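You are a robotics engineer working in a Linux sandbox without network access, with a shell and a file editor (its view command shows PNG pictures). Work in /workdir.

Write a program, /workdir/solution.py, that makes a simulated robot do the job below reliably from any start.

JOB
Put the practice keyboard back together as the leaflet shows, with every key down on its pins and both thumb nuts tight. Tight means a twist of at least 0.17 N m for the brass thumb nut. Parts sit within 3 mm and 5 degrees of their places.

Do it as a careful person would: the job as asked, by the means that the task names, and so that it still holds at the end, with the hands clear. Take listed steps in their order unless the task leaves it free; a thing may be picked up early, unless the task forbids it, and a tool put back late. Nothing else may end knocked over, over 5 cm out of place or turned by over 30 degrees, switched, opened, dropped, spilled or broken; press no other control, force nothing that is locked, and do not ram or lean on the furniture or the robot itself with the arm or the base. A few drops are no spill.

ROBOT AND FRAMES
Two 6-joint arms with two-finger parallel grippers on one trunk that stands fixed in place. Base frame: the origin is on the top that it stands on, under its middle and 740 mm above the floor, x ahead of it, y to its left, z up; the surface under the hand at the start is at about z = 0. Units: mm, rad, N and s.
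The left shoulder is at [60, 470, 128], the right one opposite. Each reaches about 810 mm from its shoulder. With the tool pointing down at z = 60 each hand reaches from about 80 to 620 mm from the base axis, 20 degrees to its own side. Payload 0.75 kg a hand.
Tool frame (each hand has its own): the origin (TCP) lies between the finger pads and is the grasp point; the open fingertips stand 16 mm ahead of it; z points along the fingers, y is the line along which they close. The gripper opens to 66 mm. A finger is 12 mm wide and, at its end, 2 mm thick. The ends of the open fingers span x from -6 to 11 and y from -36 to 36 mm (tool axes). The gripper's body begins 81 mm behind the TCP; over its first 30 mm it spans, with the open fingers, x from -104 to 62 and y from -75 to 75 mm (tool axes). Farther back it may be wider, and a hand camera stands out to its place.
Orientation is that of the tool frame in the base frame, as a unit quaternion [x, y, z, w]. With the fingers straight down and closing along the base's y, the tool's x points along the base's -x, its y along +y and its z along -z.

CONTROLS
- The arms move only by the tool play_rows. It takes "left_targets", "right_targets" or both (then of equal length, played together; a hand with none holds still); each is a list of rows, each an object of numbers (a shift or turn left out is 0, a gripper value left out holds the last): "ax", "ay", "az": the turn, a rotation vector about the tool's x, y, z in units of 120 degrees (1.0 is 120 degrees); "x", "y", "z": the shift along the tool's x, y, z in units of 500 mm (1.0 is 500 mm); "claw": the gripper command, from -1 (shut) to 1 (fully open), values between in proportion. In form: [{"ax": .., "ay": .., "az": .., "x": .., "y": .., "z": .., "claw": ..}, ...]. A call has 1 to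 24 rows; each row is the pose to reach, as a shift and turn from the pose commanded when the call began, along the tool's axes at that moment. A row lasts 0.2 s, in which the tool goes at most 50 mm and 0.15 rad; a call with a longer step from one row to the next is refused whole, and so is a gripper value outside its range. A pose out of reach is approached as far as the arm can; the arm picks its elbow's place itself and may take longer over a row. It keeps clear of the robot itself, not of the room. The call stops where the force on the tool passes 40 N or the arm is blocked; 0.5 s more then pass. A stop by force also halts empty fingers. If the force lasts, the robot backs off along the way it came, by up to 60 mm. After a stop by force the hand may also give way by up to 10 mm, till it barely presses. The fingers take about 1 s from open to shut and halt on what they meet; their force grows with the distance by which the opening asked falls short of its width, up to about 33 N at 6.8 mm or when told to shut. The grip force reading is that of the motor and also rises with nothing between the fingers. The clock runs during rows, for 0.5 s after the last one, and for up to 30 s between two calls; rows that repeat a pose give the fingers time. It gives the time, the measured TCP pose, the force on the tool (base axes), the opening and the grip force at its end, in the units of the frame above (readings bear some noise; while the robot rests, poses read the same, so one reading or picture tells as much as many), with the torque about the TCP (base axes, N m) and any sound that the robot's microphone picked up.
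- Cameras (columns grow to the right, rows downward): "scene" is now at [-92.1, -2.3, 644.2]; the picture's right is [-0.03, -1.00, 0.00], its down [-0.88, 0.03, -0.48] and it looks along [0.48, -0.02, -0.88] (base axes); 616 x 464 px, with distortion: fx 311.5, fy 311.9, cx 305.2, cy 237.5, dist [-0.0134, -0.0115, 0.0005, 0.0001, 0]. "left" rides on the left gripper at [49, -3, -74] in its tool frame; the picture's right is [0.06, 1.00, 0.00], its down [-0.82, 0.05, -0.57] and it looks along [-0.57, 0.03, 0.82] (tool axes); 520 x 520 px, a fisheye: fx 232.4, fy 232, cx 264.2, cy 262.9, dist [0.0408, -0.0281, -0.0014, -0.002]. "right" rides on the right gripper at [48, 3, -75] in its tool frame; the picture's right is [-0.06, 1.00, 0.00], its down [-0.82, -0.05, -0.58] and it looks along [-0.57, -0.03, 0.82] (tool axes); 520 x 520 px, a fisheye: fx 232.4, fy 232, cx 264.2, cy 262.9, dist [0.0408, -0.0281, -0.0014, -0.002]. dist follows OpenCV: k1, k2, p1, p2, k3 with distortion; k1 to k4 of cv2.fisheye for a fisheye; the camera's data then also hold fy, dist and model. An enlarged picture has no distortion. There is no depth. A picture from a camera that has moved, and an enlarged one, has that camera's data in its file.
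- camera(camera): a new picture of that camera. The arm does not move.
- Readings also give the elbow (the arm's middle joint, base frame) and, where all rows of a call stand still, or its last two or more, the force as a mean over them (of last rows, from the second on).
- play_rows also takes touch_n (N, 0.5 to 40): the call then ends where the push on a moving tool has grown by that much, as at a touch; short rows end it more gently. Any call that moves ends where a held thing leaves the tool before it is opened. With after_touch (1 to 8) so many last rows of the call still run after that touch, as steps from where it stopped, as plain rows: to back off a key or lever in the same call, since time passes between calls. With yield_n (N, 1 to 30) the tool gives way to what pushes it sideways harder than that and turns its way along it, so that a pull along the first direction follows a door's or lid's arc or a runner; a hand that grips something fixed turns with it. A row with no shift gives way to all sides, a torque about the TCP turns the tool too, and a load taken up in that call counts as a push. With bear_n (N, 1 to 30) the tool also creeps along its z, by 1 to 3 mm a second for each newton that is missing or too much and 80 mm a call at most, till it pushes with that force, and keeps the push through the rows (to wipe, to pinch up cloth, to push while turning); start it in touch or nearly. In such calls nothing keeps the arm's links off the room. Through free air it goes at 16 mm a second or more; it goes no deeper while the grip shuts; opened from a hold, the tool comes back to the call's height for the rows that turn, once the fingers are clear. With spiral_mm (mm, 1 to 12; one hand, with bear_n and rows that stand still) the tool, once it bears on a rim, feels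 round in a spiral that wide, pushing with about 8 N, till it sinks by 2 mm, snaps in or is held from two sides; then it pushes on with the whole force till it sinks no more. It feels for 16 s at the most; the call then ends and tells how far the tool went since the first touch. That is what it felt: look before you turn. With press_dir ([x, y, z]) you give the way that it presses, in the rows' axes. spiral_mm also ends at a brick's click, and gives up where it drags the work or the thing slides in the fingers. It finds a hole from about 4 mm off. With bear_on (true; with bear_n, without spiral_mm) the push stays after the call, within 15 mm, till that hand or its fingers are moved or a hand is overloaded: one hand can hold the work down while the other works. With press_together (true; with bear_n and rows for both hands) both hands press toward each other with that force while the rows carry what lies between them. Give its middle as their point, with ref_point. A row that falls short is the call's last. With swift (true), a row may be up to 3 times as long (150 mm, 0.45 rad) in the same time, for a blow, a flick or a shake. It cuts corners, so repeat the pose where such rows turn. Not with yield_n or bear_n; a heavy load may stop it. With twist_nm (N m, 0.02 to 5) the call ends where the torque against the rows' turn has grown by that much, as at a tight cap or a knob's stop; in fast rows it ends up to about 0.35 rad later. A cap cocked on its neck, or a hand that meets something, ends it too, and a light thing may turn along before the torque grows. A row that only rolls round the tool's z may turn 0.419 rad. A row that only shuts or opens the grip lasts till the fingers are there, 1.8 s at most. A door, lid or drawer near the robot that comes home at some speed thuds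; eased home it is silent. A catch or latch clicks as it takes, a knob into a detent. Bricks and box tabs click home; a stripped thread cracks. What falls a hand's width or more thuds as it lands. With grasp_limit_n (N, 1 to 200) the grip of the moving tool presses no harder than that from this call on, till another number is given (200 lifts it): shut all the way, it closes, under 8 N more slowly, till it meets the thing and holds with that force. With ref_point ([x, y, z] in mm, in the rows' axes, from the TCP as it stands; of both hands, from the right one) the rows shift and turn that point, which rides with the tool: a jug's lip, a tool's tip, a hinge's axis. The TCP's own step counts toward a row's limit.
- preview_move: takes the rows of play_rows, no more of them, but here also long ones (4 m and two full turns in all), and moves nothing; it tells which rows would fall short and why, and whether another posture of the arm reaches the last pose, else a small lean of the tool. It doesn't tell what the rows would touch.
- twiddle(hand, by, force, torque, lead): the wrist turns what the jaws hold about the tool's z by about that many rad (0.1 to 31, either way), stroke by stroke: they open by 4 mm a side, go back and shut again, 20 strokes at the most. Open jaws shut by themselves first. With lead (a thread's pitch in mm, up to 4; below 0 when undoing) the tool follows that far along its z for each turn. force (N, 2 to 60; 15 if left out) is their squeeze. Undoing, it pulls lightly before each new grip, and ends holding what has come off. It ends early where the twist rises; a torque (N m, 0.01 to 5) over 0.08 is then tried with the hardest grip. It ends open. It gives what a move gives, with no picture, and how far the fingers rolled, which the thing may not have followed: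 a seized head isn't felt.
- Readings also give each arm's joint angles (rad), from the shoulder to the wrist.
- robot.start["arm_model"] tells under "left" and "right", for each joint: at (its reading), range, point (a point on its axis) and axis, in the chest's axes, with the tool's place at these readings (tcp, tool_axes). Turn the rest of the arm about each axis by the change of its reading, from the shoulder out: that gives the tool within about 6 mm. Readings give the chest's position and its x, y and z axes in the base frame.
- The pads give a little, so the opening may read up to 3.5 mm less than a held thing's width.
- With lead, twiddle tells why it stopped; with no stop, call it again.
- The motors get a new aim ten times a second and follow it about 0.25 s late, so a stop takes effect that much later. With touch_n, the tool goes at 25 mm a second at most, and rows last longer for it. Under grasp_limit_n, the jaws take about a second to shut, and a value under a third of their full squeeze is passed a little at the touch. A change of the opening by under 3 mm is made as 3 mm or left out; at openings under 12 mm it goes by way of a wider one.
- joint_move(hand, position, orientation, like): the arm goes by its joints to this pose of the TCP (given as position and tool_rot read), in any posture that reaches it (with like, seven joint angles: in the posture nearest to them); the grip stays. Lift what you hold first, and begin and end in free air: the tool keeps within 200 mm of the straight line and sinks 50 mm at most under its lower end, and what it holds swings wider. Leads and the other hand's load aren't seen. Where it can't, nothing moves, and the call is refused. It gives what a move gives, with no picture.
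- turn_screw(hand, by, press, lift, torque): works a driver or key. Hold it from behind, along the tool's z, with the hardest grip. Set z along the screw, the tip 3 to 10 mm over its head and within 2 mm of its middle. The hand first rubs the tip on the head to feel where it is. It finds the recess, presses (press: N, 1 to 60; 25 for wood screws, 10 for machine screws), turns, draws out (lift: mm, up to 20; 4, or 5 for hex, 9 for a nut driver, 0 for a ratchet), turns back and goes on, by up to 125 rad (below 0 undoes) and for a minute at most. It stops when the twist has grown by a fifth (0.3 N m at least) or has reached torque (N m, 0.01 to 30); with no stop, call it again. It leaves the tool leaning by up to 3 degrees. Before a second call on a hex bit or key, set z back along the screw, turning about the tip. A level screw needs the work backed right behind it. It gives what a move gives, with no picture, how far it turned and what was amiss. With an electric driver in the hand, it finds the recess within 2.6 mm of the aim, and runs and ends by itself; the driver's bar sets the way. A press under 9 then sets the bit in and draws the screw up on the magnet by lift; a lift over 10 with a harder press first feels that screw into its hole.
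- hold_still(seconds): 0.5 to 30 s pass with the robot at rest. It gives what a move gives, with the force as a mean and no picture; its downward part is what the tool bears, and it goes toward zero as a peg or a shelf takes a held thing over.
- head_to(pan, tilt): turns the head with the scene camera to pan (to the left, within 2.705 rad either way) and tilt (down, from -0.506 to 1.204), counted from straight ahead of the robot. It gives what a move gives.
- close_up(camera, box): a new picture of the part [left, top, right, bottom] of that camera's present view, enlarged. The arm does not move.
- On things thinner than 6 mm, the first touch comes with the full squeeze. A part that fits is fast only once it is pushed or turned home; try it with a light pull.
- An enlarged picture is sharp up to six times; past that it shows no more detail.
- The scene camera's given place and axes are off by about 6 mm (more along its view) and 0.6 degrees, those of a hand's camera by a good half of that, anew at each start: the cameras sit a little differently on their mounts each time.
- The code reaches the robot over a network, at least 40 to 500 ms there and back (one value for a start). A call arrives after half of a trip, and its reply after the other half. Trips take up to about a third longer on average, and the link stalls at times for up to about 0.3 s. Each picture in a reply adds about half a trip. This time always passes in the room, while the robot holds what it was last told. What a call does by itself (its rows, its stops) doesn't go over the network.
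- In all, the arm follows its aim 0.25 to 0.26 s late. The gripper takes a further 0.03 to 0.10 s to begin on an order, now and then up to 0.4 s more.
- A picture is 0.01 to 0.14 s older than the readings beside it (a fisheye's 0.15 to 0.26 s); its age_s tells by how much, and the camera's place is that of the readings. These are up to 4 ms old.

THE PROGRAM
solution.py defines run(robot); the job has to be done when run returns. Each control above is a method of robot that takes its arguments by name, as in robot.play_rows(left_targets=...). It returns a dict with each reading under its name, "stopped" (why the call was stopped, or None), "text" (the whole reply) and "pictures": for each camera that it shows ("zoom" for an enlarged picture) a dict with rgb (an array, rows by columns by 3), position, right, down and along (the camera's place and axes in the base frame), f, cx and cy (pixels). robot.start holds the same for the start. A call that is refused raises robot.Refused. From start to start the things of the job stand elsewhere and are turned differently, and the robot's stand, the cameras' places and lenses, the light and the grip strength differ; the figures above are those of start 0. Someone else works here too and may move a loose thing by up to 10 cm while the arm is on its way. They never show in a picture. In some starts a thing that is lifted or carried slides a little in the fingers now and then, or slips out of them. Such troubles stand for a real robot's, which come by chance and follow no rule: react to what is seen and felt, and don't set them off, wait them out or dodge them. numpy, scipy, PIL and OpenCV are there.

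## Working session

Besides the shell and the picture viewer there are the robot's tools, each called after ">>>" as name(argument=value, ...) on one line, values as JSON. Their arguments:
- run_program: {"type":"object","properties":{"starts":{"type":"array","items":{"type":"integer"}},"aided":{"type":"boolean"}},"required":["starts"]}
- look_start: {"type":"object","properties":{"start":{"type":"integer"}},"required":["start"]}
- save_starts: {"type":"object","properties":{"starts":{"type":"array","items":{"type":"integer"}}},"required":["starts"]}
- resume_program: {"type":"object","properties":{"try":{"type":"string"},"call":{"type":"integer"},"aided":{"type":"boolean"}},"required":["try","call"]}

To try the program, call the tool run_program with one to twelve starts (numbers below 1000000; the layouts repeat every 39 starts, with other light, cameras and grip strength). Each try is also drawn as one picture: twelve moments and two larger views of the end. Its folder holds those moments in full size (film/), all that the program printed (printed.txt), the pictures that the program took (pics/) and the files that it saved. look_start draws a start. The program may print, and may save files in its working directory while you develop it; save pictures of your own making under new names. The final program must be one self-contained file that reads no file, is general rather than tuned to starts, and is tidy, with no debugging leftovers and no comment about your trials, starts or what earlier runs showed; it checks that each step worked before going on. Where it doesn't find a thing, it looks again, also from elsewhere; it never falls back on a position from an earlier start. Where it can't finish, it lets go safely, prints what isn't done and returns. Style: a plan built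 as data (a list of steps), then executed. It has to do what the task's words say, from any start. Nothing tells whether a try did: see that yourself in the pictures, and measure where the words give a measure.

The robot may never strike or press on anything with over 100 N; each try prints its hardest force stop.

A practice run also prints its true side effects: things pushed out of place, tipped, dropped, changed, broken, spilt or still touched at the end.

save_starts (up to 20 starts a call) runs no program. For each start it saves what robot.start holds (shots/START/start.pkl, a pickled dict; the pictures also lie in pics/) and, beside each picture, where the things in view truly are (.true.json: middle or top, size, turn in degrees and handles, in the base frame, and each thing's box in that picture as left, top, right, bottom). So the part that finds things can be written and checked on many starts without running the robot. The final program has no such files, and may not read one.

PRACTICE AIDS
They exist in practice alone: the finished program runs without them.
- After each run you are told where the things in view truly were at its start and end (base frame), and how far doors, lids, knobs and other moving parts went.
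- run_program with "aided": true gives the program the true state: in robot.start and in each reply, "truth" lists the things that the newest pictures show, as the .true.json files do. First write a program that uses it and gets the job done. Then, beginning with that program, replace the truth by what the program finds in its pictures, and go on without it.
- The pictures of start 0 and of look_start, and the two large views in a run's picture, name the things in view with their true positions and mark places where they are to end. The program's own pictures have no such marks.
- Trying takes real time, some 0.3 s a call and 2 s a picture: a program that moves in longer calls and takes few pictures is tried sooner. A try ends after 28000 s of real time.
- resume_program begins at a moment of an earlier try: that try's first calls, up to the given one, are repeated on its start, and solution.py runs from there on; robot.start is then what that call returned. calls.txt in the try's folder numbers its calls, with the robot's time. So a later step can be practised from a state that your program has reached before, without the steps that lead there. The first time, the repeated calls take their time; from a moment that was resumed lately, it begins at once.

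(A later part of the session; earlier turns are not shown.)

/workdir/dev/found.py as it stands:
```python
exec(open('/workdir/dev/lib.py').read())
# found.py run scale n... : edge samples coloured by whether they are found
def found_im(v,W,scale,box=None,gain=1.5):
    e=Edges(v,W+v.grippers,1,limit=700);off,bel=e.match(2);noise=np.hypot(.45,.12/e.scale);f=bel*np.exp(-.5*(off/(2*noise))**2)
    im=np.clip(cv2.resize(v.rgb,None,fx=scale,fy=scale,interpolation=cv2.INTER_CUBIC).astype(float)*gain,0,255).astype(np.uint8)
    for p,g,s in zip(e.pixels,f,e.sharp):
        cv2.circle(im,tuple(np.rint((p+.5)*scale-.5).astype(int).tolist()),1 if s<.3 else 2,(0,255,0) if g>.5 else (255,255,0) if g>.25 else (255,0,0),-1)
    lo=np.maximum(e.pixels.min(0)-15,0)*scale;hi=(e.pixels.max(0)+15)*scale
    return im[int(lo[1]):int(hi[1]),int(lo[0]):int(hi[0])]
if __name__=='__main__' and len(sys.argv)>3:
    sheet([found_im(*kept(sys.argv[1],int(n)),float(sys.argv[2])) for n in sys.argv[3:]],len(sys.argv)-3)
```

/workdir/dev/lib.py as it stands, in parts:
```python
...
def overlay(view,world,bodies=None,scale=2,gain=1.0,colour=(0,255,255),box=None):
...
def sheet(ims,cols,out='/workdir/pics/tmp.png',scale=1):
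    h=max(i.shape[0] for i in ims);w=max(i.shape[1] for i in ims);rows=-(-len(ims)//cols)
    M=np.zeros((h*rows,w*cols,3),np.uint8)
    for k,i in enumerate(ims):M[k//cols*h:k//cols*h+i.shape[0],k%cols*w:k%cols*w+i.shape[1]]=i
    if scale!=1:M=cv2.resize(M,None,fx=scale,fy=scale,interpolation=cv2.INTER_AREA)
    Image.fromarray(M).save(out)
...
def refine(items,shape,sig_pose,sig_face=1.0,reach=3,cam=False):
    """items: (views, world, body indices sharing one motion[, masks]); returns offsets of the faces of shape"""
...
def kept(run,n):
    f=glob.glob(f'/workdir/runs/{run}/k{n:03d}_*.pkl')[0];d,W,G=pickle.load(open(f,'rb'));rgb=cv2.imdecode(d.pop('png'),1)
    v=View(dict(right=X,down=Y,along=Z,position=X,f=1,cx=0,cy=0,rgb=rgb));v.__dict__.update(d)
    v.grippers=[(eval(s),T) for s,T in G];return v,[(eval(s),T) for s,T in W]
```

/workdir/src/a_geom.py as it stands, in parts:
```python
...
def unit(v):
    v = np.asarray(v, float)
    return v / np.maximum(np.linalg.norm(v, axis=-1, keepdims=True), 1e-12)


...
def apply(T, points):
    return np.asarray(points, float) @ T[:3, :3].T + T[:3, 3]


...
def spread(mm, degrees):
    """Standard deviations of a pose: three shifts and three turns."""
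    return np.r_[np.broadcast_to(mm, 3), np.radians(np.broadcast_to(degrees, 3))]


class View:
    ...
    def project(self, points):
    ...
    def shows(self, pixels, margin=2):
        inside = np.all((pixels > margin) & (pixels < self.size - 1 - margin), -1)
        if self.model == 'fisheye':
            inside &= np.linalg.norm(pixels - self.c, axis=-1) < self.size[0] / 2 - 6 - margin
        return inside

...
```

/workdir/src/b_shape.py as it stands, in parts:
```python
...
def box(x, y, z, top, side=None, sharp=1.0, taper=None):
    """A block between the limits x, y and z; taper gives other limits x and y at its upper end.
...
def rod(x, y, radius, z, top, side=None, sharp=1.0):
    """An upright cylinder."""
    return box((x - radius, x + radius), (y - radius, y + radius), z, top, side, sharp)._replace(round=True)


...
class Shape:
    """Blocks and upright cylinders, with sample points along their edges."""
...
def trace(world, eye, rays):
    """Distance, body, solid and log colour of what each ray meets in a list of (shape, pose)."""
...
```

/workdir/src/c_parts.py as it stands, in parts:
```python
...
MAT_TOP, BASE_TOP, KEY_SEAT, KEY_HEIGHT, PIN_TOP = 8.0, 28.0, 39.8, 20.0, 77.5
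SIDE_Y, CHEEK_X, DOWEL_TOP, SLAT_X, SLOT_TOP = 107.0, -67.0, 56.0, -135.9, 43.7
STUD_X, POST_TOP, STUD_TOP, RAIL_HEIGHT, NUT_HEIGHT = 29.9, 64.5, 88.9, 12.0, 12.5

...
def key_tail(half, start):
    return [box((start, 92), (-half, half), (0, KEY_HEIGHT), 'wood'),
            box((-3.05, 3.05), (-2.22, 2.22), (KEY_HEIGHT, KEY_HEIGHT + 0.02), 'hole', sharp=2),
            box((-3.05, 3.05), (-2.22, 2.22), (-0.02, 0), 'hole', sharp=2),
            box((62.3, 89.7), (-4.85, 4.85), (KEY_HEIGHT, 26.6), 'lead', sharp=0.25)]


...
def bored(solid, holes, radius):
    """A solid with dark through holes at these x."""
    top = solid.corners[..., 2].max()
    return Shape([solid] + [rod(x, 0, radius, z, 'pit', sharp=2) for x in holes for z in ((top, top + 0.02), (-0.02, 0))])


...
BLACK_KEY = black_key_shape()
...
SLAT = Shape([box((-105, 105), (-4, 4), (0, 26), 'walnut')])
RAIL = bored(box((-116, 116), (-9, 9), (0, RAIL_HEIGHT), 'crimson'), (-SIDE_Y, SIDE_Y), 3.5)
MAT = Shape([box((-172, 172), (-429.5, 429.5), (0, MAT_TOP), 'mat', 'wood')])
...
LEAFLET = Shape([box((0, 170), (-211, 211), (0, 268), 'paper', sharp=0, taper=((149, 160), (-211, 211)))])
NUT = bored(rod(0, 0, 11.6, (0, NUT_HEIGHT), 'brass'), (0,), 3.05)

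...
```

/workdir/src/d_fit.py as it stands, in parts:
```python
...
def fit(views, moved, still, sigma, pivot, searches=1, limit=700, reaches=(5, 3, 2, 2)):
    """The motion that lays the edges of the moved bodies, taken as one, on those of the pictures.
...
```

View /workdir/pics/tmp.png

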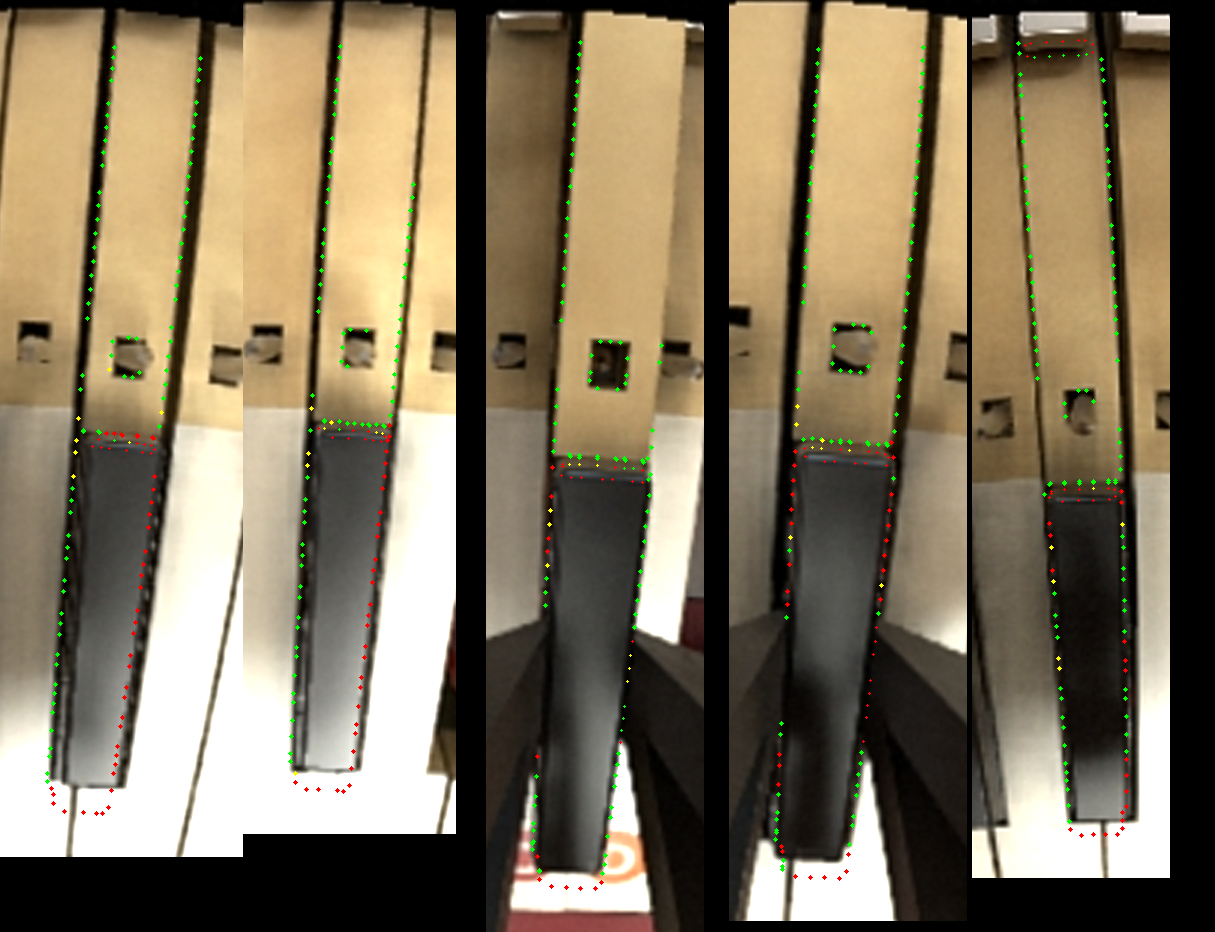

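```bash
cd /workdir; cat > /tmp/d.py <<'E'
exec(open('/workdir/dev/lib.py').read())
K=[]
for run in ('020_start35','020_start1'):
  for f in sorted(glob.glob(f'/workdir/runs/{run}/k*_sight.pkl')):
    v,W=kept(run,int(f.split('/k')[-1][:3]))
    if W[0][0] is BLACK_KEY: K.append((v,W))
for front,fl in ((-70,-76),(-70,-70),(-72,-72)):
  S=Shape(key_tail(6.2, -12) + [
        box((-78, -12), (-6.2, 6.2), (0, 10.8), 'wood'),
        box((-78, -12), (-6.2, 6.2), (10.8, 21.5), 'ebony'),
        box((fl, -13), (-5, 5), (21.5, 31), 'ebony', sharp=0.6,taper=((front,-13),(-5,5)))])
  items=[];sc=[]
  for v,W in K:
    W=[(S if s is BLACK_KEY else s,T) for s,T in W]
    r=fit([v],W[:1],W[1:],spread(1.5,1.5),apply(W[0][1],S.middle),searches=0,reaches=(4,3,2));sc.append(r.score)
    items.append(([v],[(S,r.motion@W[0][1])]+W[1:],[0]))
  print(front,fl,np.percentile(sc,[0,10,50,90]))
  refine(items,S,spread(1.5,1.5),reach=4)
E
python /tmp/d.py | grep -v "hole\|lead"; python - <<'E'
exec(open('/workdir/dev/lib.py').read())
ims=[]
for f in sorted(glob.glob('runs/020_start35/k*_calib.pkl')):
    v,W=kept('020_start35',int(f.split('/k')[-1][:3]))
    for s,T in W:
      if s is BLACK_KEY:
        c=apply(T,[-70,0,20]);p=v.project(c);d=(v.T[:3,3]-c)@T[:3,:3];n=np.linalg.norm(d)
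        if v.shows(p,30) and abs(d[1])/n>0.6 and n<200 and trace(v.grippers,v.T[:3,3],unit(c-v.T[:3,3])[None])[1][0]<0:
            ims.append(np.hstack([overlay(v,W,b,5,1.8,box=(*(p-30),*(p+30)))[:290,:290] for b in ([],None)]))
print(len(ims));sheet(ims[:6],2)
E
```

```text
-70 -76 [0.24 0.34 0.72 0.87]
0 wood [-11.87  91.2   -6.23   6.08   0.    20.55] d [-0.13 -0.8   0.03 -0.12  0.    0.55] sd [0.17 0.68 0.15 0.15 1.   0.38]
4 wood [-77.53 -12.    -6.31   6.     0.03  10.8 ] d [-0.47  0.    0.11 -0.2  -0.03  0.  ] sd [0.43 1.   0.67 0.59 0.99 1.  ]
5 ebony [-77.96 -11.69  -6.13   6.2   11.5   21.59] d [-0.04  0.31 -0.07  0.   -0.7   0.09] sd [0.24 0.17 0.16 0.15 0.95 0.35]
6 ebony [-76.15 -12.72  -5.13   5.08  20.59  31.55] d [0.15 0.28 0.13 0.08 0.91 0.55] sd [0.16 0.17 0.16 0.16 0.35 0.3 ]
-70 -70 [0.24 0.32 0.72 0.87]
0 wood [-11.98  91.47  -6.22   6.1    0.    20.59] d [-0.02 -0.53  0.02 -0.1   0.    0.59] sd [0.17 0.68 0.16 0.15 1.   0.38]
4 wood [-77.54 -12.    -6.25   5.76   0.03  10.8 ] d [-0.46  0.    0.05 -0.44 -0.03  0.  ] sd [0.43 1.   0.67 0.88 0.99 1.  ]
5 ebony [-77.68 -11.78  -6.1    6.22  11.1   21.76] d [-0.32  0.22 -0.1   0.02 -0.3   0.26] sd [0.24 0.17 0.16 0.15 0.95 0.35]
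6 ebony [-70.75 -13.01  -5.13   5.06  18.7   31.45] d [ 0.75 -0.01  0.13  0.06  2.8   0.45] sd [0.28 0.17 0.16 0.16 0.43 0.3 ]
-72 -72 [0.3  0.47 0.78 0.9 ]
0 wood [-12.04  91.64  -6.23   6.09   0.    20.61] d [ 0.04 -0.36  0.03 -0.11  0.    0.61] sd [0.17 0.67 0.16 0.15 1.   0.38]
4 wood [-77.59 -12.    -6.24   5.75   0.03  10.8 ] d [-0.41  0.    0.04 -0.45 -0.03  0.  ] sd [0.43 1.   0.67 0.87 0.99 1.  ]
5 ebony [-77.7  -11.84  -6.11   6.21  11.06  21.72] d [-0.3   0.16 -0.09  0.01 -0.26  0.22] sd [0.24 0.17 0.16 0.15 0.95 0.36]
6 ebony [-71.71 -13.05  -5.15   5.09  18.62  31.5 ] d [-0.29 -0.05  0.15  0.09  2.88  0.5 ] sd [0.25 0.17 0.16 0.16 0.42 0.3 ]
0Traceback (most recent call last):
  File "<stdin>", line 10, in <module>
  File "<string>", line 21, in sheet
ValueError: max() iterable argument is empty
```

View /workdir/pics/tmp.png

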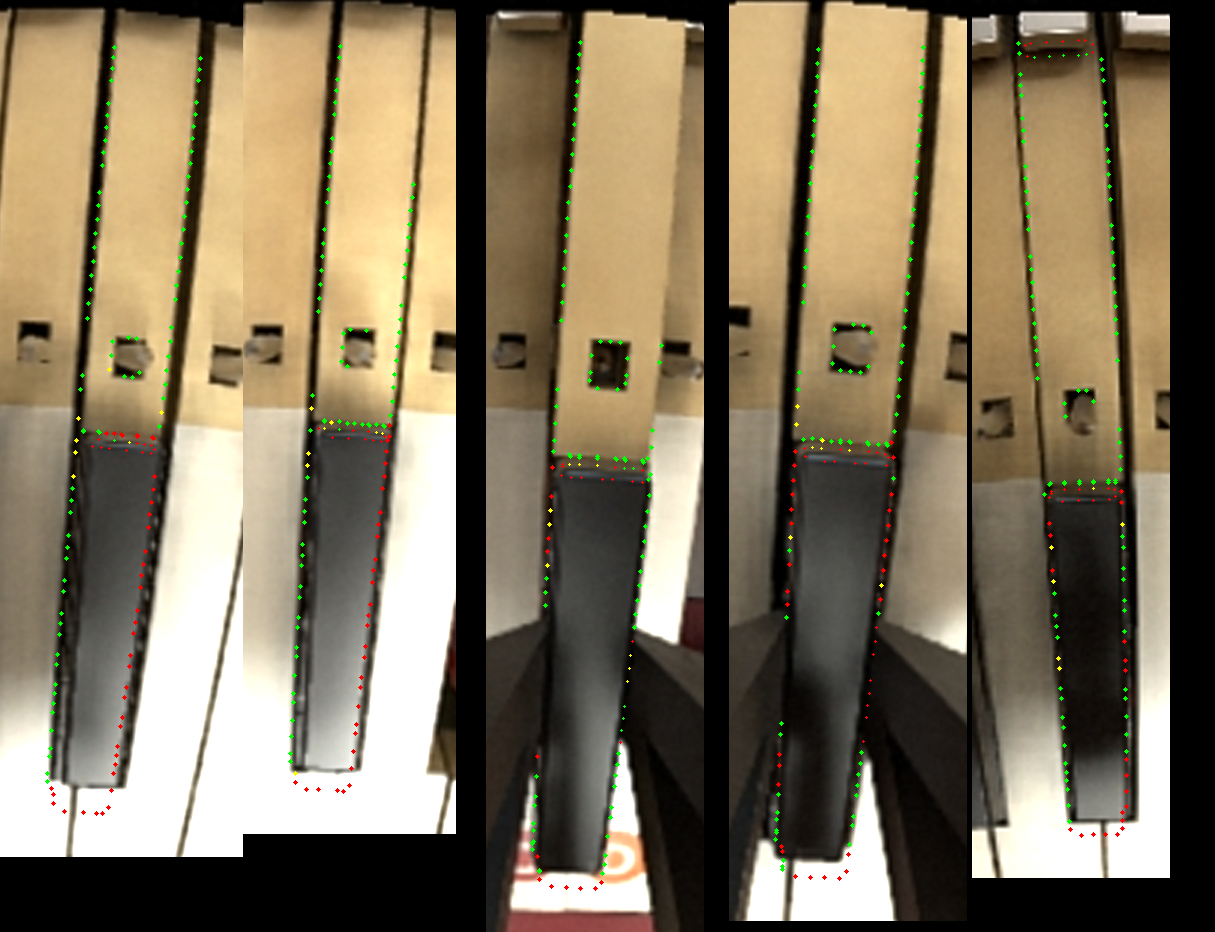

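```bash
cd /workdir; cat > /tmp/d.py <<'E'
exec(open('/workdir/dev/found.py').read())
K=[]
for run in ('020_start35','020_start1'):
  for f in sorted(glob.glob(f'/workdir/runs/{run}/k*_sight.pkl')):
    v,W=kept(run,int(f.split('/k')[-1][:3]))
    if W[0][0] is BLACK_KEY: K.append((v,W))
for z,h,x1 in ((20,5,-13),(21.5,5.2,-13),(23,5.2,-13),(21.5,5.2,-12)):
  S=Shape(key_tail(6.2, -12) + [
        box((-78, -12), (-6.2, 6.2), (0, 10.8), 'wood'),
        box((-78, -12), (-6.2, 6.2), (10.8, z), 'ebony'),
        box((-72, x1), (-h, h), (z, 31), 'ebony', sharp=0.6)])
  items=[];sc=[]
  for v,W in K:
    W=[(S if s is BLACK_KEY else s,T) for s,T in W]
    r=fit([v],W[:1],W[1:],spread(1.5,1.5),apply(W[0][1],S.middle),searches=1,reaches=(4,3,2));sc.append(r.score)
    items.append((v,[(S,r.motion@W[0][1])]+W[1:]))
  print(z,h,x1,np.percentile(sc,[0,10,50,90]))
  if z==21.5 and x1==-13: sheet([found_im(*items[i],2.6) for i in np.argsort(sc)[:6]],6)
E
python /tmp/d.py
```

```text
20 5 -13 [0.27 0.49 0.79 0.91]
21.5 5.2 -13 [0.25 0.42 0.78 0.91]
23 5.2 -13 [0.25 0.35 0.77 0.9 ]
21.5 5.2 -12 [0.26 0.42 0.79 0.91]
```

View /workdir/pics/tmp.png

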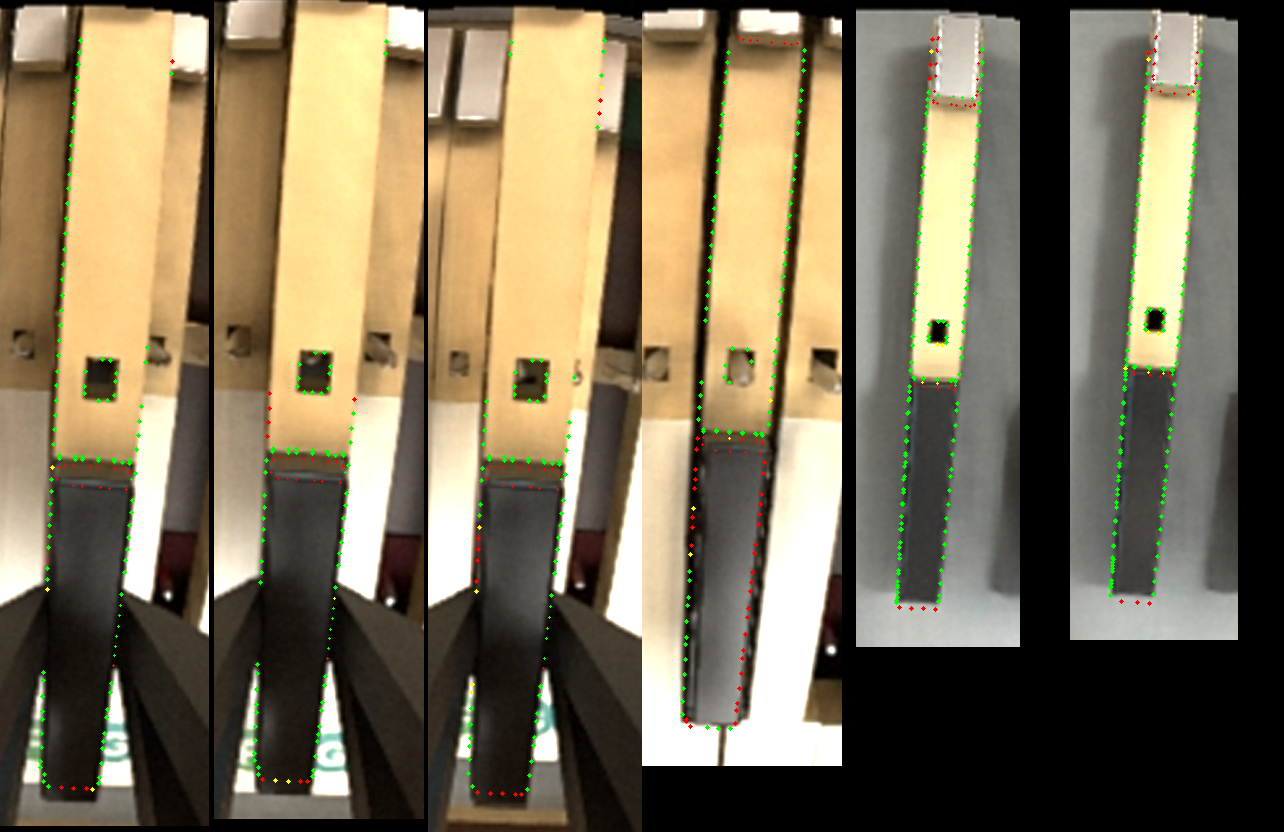

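```bash
cd /workdir; cat > /tmp/d.py <<'E'
exec(open('/workdir/dev/found.py').read())
K=[]
for run in ('020_start35','020_start1'):
  for f in sorted(glob.glob(f'/workdir/runs/{run}/k*_sight.pkl')):
    v,W=kept(run,int(f.split('/k')[-1][:3]))
    if W[0][0] is BLACK_KEY: K.append((v,W))
for z,x0,top in ((20,-73,31),(20,-74,31),(16,-73.5,31),(20,-73,32)):
  S=Shape(key_tail(6.2, -12) + [
        box((-78, -12), (-6.2, 6.2), (0, 10.8), 'wood'),
        box((-78, -12), (-6.2, 6.2), (10.8, z), 'ebony'),
        box((-78, -12), (-6.2, 6.2), (z, top), 'ebony', sharp=0.6,taper=((x0,-13),(-5.1,5.1)))])
  items=[];sc=[]
  for v,W in K:
    W=[(S if s is BLACK_KEY else s,T) for s,T in W]
    r=fit([v],W[:1],W[1:],spread(1.5,1.5),apply(W[0][1],S.middle),searches=1,reaches=(4,3,2));sc.append(r.score)
    items.append((v,[(S,r.motion@W[0][1])]+W[1:]))
  print(z,x0,top,np.percentile(sc,[0,5,10,50,90]))
E
python /tmp/d.py
```

```text
20 -73 31 [0.29 0.36 0.42 0.77 0.9 ]
20 -74 31 [0.26 0.27 0.3  0.68 0.86]
16 -73.5 31 [0.24 0.27 0.32 0.73 0.88]
20 -73 32 [0.23 0.29 0.32 0.7  0.86]
```

```bash
cd /workdir; python - <<'E'
exec(open('/workdir/dev/lib.py').read())
ims=[]
for run in ('020_start35','020_start1','020_start12'):
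 for f in sorted(glob.glob(f'runs/{run}/k*_calib.pkl')+glob.glob(f'runs/{run}/k0[2-7]*_sight.pkl')):
    v,W=kept(run,int(f.split('/k')[-1][:3]))
    for s,T in W:
      if s is BLACK_KEY:
        c=apply(T,[-70,0,20]);p=v.project(c);d=(v.T[:3,3]-c)@T[:3,:3];n=np.linalg.norm(d)
        if v.shows(p,25) and abs(d[1])/n>0.55 and abs(d[0])/n<0.3 and trace(v.grippers,v.T[:3,3],unit(c-v.T[:3,3])[None])[1][0]<0:
            ims.append((n,np.hstack([overlay(v,W,b,6,1.8,box=(*(p-24),*(p+24)))[:280,:280] for b in ([],None)])))
print(len(ims),sorted(n for n,_ in ims)[:6]);sheet([i for n,i in sorted(ims,key=first)[:6]],2)
E
```

```text
22 [np.float64(152.29083958888302), np.float64(184.75823006900148), np.float64(184.94367505686955), np.float64(188.67820074309034), np.float64(195.57491991293867), np.float64(201.46634404478502)]
```

View /workdir/pics/tmp.png

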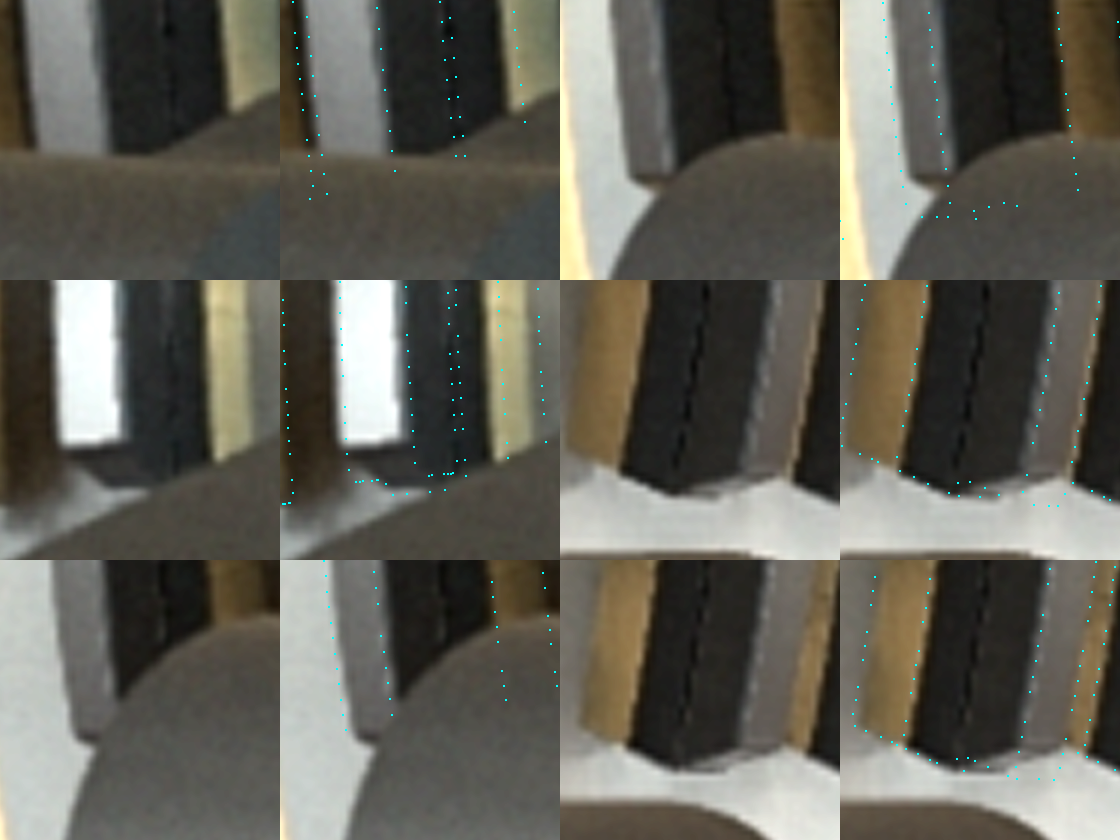

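```bash
cd /workdir; sed -i 's/^for z,x0,top in .*/for z,x0,top in ((21,-70,31),(21,-71,31),(21,-72,31),(20,-71,31),(20,-72,31)):/' /tmp/d.py; cat >> /tmp/d.py <<'E'
  if (z,x0)==(20,-71): sheet([found_im(*items[i],2.2) for i in np.argsort(sc)[:7]],7);refine([([v],W,[0]) for v,W in items],S,spread(1.5,1.5),reach=3)
E
python /tmp/d.py | grep -v "hole\|lead"
```

```text
21 -70 31 [0.29 0.39 0.46 0.75 0.87]
21 -71 31 [0.35 0.48 0.62 0.8  0.9 ]
21 -72 31 [0.34 0.46 0.63 0.81 0.9 ]
20 -71 31 [0.41 0.6  0.63 0.81 0.9 ]
0 wood [-12.01  91.64  -6.19   6.21   0.    19.7 ] d [ 0.01 -0.36 -0.01  0.01  0.   -0.3 ] sd [0.18 0.67 0.15 0.15 1.   0.4 ]
4 wood [-77.14 -12.    -6.17   5.86   0.08  10.8 ] d [-0.86  0.   -0.03 -0.34 -0.08  0.  ] sd [0.46 1.   0.68 0.84 0.99 1.  ]
5 ebony [-77.16 -12.    -6.13   6.06  10.88  20.  ] d [-0.84  0.   -0.07 -0.14 -0.08  0.  ] sd [0.45 1.   0.64 0.54 0.99 1.  ]
6 ebony [-78.14 -12.    -6.07   6.34  19.96  31.35] d [ 0.14 -0.   -0.13  0.14  0.04  0.35] sd [0.16 0.17 0.15 0.15 0.34 0.31]
20 -72 31 [0.39 0.5  0.63 0.82 0.91]
```

View /workdir/pics/tmp.png

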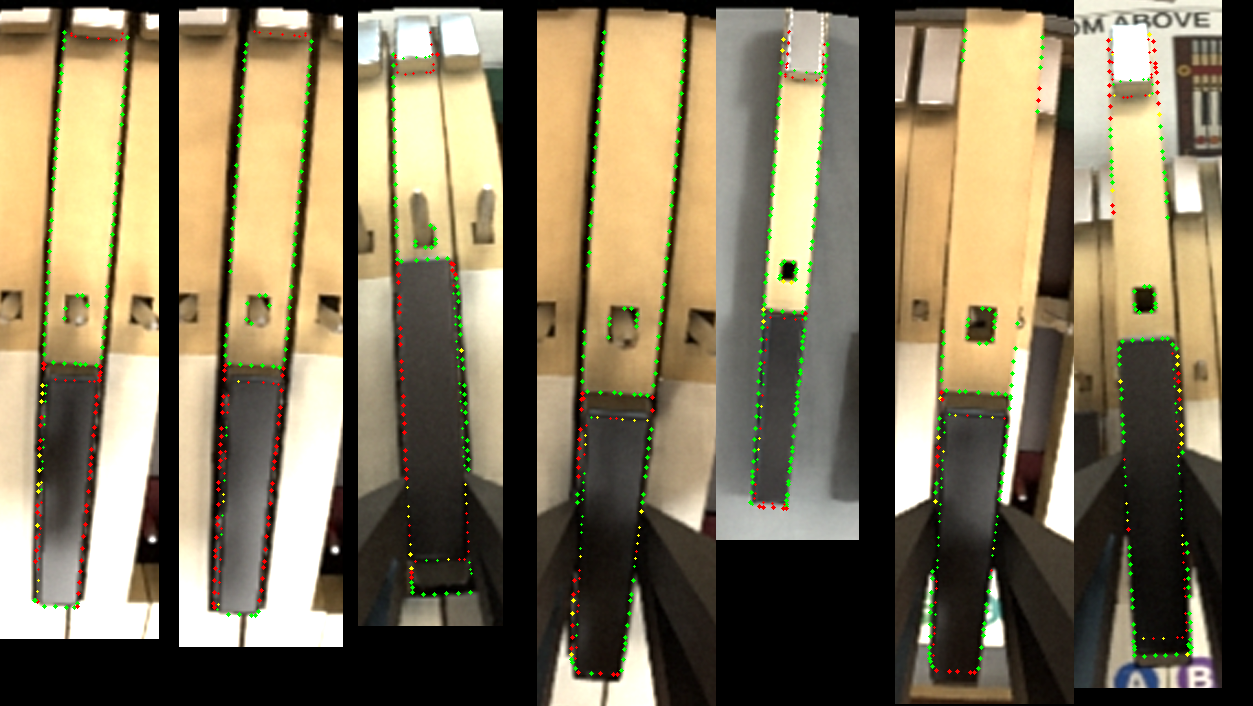

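```bash
cd /workdir; python - <<'E'
import re
s=open('src/c_parts.py').read()
s=s.replace("""        box((-78, -12), (-6.2, 6.2), (10.8, 21.5), 'ebony'),
        box((-76, -13), (-5, 5), (21.5, 31), 'ebony', sharp=0.6)])""","""        box((-78, -12), (-6.2, 6.2), (10.8, KEY_HEIGHT), 'ebony'),
        box((-78, -12), (-6.2, 6.2), (KEY_HEIGHT, 31.2), 'ebony', sharp=0.6, taper=((-71.3, -12.7), (-5.1, 5.1)))])""")
s=s.replace("RAIL = bored(box((-116, 116), (-9, 9), (0, RAIL_HEIGHT), 'crimson'), (-SIDE_Y, SIDE_Y), 3.5)","RAIL = bored(box((-117.6, 117.6), (-9.1, 9.1), (0, RAIL_HEIGHT), 'crimson'), (-SIDE_Y, SIDE_Y), 3.15)")
s=s.replace("64.5, 88.9, 12.0, 12.5","64.5, 88.9, 11.0, 12.0").replace("rod(0, 0, 11.6, (0, NUT_HEIGHT)","rod(0, 0, 11, (0, NUT_HEIGHT)")
open('src/c_parts.py','w').write(s)
E
grep -h SEATED runs/020_start35/log.txt runs/020_start1/log.txt; sed -n '/seating the red rail/,$p' runs/020_start35/log.txt | grep -v '\[k' | cut -c1-150 | head -50
```

```text
 347  SEATED white key C 0.91 [ 0.4  -0.36 -0.75  0.4  -0.55 -0.74]
 442  SEATED white key D 0.91 [1.17 0.68 1.09 1.17 0.53 0.13]
 529  SEATED white key E 0.91 [ 0.09 -0.09  0.63  0.09 -0.14  0.44]
 634  SEATED white key F 0.88 [-0.41 -0.26 -1.06 -0.39  0.49  0.9 ]
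 732  SEATED white key G 0.88 [ 0.13 -0.28  1.09  0.13 -0.23  0.67]
 813  SEATED white key A 0.93 [ 0.15 -0.23  0.11  0.15 -0.3  -0.25]
 948  SEATED white key B 0.88 [-0.27  0.39  0.44 -0.27  0.28  0.38]
1027  SEATED white key top C 0.93 [-0.38 -0.56 -0.22 -0.38 -0.51 -0.29]
1107  SEATED black key C sharp 0.66 [ 0.44  0.09 -0.77  0.45  1.04 -0.53]
1188  SEATED black key D sharp 0.59 [-0.2   1.05  1.93 -0.19  2.37  1.81]
1281  SEATED black key F sharp 0.70 [ 0.15 -0.28 -0.35  0.15 -0.52 -0.48]
1358  SEATED black key G sharp 0.69 [ 0.25  0.39 -2.31  0.26  0.99 -1.47]
1449  SEATED black key A sharp 0.67 [-0.    0.64  0.11 -0.    1.02  0.12]
1545  SEATED left cheek 0.70 [ 0.08 -0.52 -1.62  0.07 -0.69 -0.56]
1622  SEATED right cheek 0.61 [-0.09 -0.8   1.75 -0.09 -0.8   2.04]
1677  SEATED front slat 0.82 [-0.08 -0.04 -0.56  0.24 -0.04 -0.81]
 333  SEATED white key C 0.92 [-0.27  0.3  -0.68 -0.27  0.47 -0.68]
 460  SEATED white key D 0.84 [ 1.24 -0.33  1.56  1.26 -0.41 -0.25]
 590  SEATED white key E 0.84 [-0.18 -0.33  1.02 -0.18 -0.5   0.59]
 670  SEATED white key F 0.93 [-0.79  0.05 -1.67 -0.77  0.19 -0.  ]
 745  SEATED white key G 0.91 [ 0.46 -0.22  0.45  0.46  0.01 -0.08]
 825  SEATED white key A 0.83 [ 0.4   0.07  1.46  0.41 -0.32  0.15]
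 896  SEATED white key B 0.92 [0.39 0.42 0.53 0.39 0.1  0.16]
 989  SEATED white key top C 0.91 [ 0.77 -0.41 -0.73  0.77 -0.49 -0.21]
1061  SEATED black key C sharp 0.61 [ 0.29 -0.21  1.44  0.29  0.04  1.11]
1150  SEATED black key D sharp 0.59 [ 0.92 -0.21  0.41  0.93 -0.03  0.06]
1240  SEATED black key F sharp 0.71 [-0.6   0.19  0.57 -0.6   0.93  1.01]
1340  SEATED black key G sharp 0.69 [-0.46 -1.05  1.38 -0.46 -1.01  1.48]
1422  SEATED black key A sharp 0.56 [ 0.03 -0.17  0.04  0.03  0.48  0.14]
1532  SEATED left cheek 0.56 [0.49 0.3  1.54 0.49 0.24 1.21]
1657  SEATED right cheek 0.91 [-0.74 -0.22  0.56 -0.75  0.04  0.48]
1765  SEATED front slat 0.51 [-0.17 -0.01 -1.62  0.82 -0.02 -1.52]
1677 == seating the red rail t 1132.3 1231.0
1678 route red rail 3.0 [('right', array([0., 0., 3.]), array([ 0.3,  0. , -1. ]), 0)]
1678   travel right [220. -40.  91.] via 2 margin 2.0 q [ 1.15  0.28  1.69  0.17  0.95 -0.46]
1681   grip right 53.0 52.8 0.0 None
1681   sight red rail 0.68 127 [-1.12  1.95  7.82 -2.68  0.03  0.5 ] sd [0.18 0.39 0.8  0.48 1.99 0.15]
1683   grip right 27.0 26.8 0.1 None
1685   glide right None [ 0.81 -1.18  0.7   0.05 -0.17 -0.14] [-1. -5.  5. -3. -2.  2.] F [-1.7, -5.5, -0.5]
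1686   glide right None [ 0.72 -0.62 -0.89 -0.16  0.25 -0.02] [-3.  3. -1.  4.  3. -5.] F [-0.3, -3.4, 1.1]
1687   sight red rail 0.77 128 [-0.25 -0.06 -0.88  0.54 -0.03 -0.11] sd [0.11 1.38 0.59 0.4  0.99 0.11]
1688   glide right None [ 0.22  0.68 -0.13  0.15  0.16 -0.08] [-1.  2. -2.  5. -1. -2.] F [0.3, 0.8, 2.0]
1689   glide right None [ 0.49 -0.34  0.28  0.06 -0.04 -0.01] [-1. -1.  1. -0. -1. -1.] F [1.3, 1.2, 1.9]
1690   glide right 0 [-0.88  0.18  0.7   0.1  -0.06  0.13] [ 2. -2.  2. -0. -1. -0.] F [-1.0, -2.1, 0.8]
1695   grip right 0 16.9 33.1 None
1700   glide right None [ 0.5   0.59 -0.52 -0.13 -0.07 -0.02] [ 0.  4. -4. -3.  2.  2.] F [0.7, 0.4, -2.8]
1701   sight red rail 0.57 113 [ 0.43 -0.   -0.88  0.05  0.05  0.  ] sd [0.16 1.44 0.94 0.57 1.48 0.13]
1701 route red rail 0.0 [('right', array([-0.,  0.,  4.]), array([ 0.3, -0. , -1. ]), 0)]
1701   travel right [426. -22. 130.] via 2 margin 3.0 q [ 0.81  0.72  0.82  0.21  1.4  -0.75]
1705   frame 0.66 0.48 101 [ 0.75 -0.41 -0.48  0.2   0.22  0.16]
1705   sight red rail 0.86 114 [-0.48  0.51 -4.41  2.35  0.12 -0.15] sd [0.11 1.39 0.39 0.31 1.47 0.11]
1705  seen [-2.05  3.89 44.28 -0.89  3.65 54.49]
1708   glide right None [-1.22  1.03  0.66 -0.13 -0.32  0.18] [ 5. -2.  1. -6. -1.  1.] F [-7.2, -8.2, -2.6]
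1708  at 37.4 [-0.88  1.26 38.31 -1.55  1.26 37.79]
1710   glide right None [-0.52  0.86 -2.62 -0.02 -0.09  0.2 ] [ 2.  1.  7. -1. -8. -3.] F [6.7, 8.5, 2.0]
1710  at 31.4 [-0.2   1.07 28.81 -0.95  1.07 28.73]
1711   frame 0.62 0.43 99 [-0.44 -0.05  0.21  0.1  -0.16 -0.03]
1711   sight red rail 0.86 112 [ 0.03  0.45 -0.27  0.01  0.02  0.03] sd [0.11 1.37 0.41 0.32 1.47 0.08]
1711  seen [ 0.52  1.68 28.34 -0.45  1.67 27.92]
1718   glide right None [ 0.03  0.04 -0.   -0.05  0.17 -0.11] [-0.  3. -5.  1.  5.  2.] F [8.4, 9.2, 1.5]
1718  at 28.4 [-0.25  0.28 28.48  0.15  0.28 28.31]
1722   glide right 0 [ 0.33  0.1   2.19  0.01  0.11 -0.13] [ -1.   3. -12.   1.  10.   3.] F [8.8, 7.7, 1.9]
1722  at 26.4 [ 0.03  0.36 28.57  0.51  0.36 28.61]
1727   glide right 0 [ 0.45  0.25  8.02  0.44 -0.29 -0.21] [ -1.  -8. -11.   1.   9.   5.] F [6.5, 7.6, 5.0]
1727  at 19.9 [ 0.19  0.69 27.12  0.96  0.68 28.74]
1734   glide right 3 [ 0.25  0.16  4.97  0.57 -0.28 -0.17] [ -1. -10.   4.   3.  -4.   1.] F [-3.0, -3.5, 9.1]
1734  at 22.9 [ 0.05  0.66 26.83  0.68  0.65 28.94]
1735   frame 0.64 0.40 103 [ 0.06 -0.25  0.19 -0.   -0.08  0.04]
1735   sight red rail 0.86 111 [-0.01  0.22 -0.17 -1.22 -0.01  0.09] sd [0.11 1.38 0.42 0.32 1.49 0.08]
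1735  seen [ 0.15  1.   28.66  0.57  0.98 26.24]
1743   glide right 3 [ 0.49  0.88  4.44  0.28 -0.29  0.04] [  1.  -2. -10.  -1.   5.   1.] F [7.8, 8.6, 7.3]
1743  at 22.9 [ 0.4   0.94 26.84  0.22  0.94 27.85]
1749   glide right 3 [-0.07 -0.14  4.43  0.21 -0.04  0.06] [-1. -4. -7.  2.  8. -1.] F [-5.7, -6.1, 6.2]
1749  at 22.9 [ 0.14  0.83 26.95 -0.09  0.83 27.72]
1756   glide right 3 [-0.38  0.98  4.28  0.4  -0.03  0.08] [ 0. -3. -7.  4.  5. -0.] F [7.0, 7.5, 10.0]
1756  at 22.9 [ 0.27  0.78 26.45 -0.01  0.78 27.94]
1762   glide right 3 [ 0.76 -0.01  4.27  0.53 -0.13 -0.02] [-3. -6. -1.  5. -0. -3.] F [-0.2, -1.5, 9.9]
1762  at 22.9 [-0.08  0.62 26.21 -0.02  0.62 28.17]
1769   glide right 3 [-0.81  0.09  4.14  0.12  0.2  -0.11] [-0. -2. -9.  3. 12.  4.] F [-7.2, -8.2, 6.4]
1769  at 22.9 [-0.23  0.92 26.81  0.2   0.92 27.26]
1771   frame 0.62 0.42 104 [-0.12  0.3  -0.12 -0.    0.   -0.06]
1771   sight red rail 0.84 109 [-0.01  0.32  0.17 -0.75  0.    0.07] sd [0.11 1.39 0.42 0.32 1.49 0.08]
```

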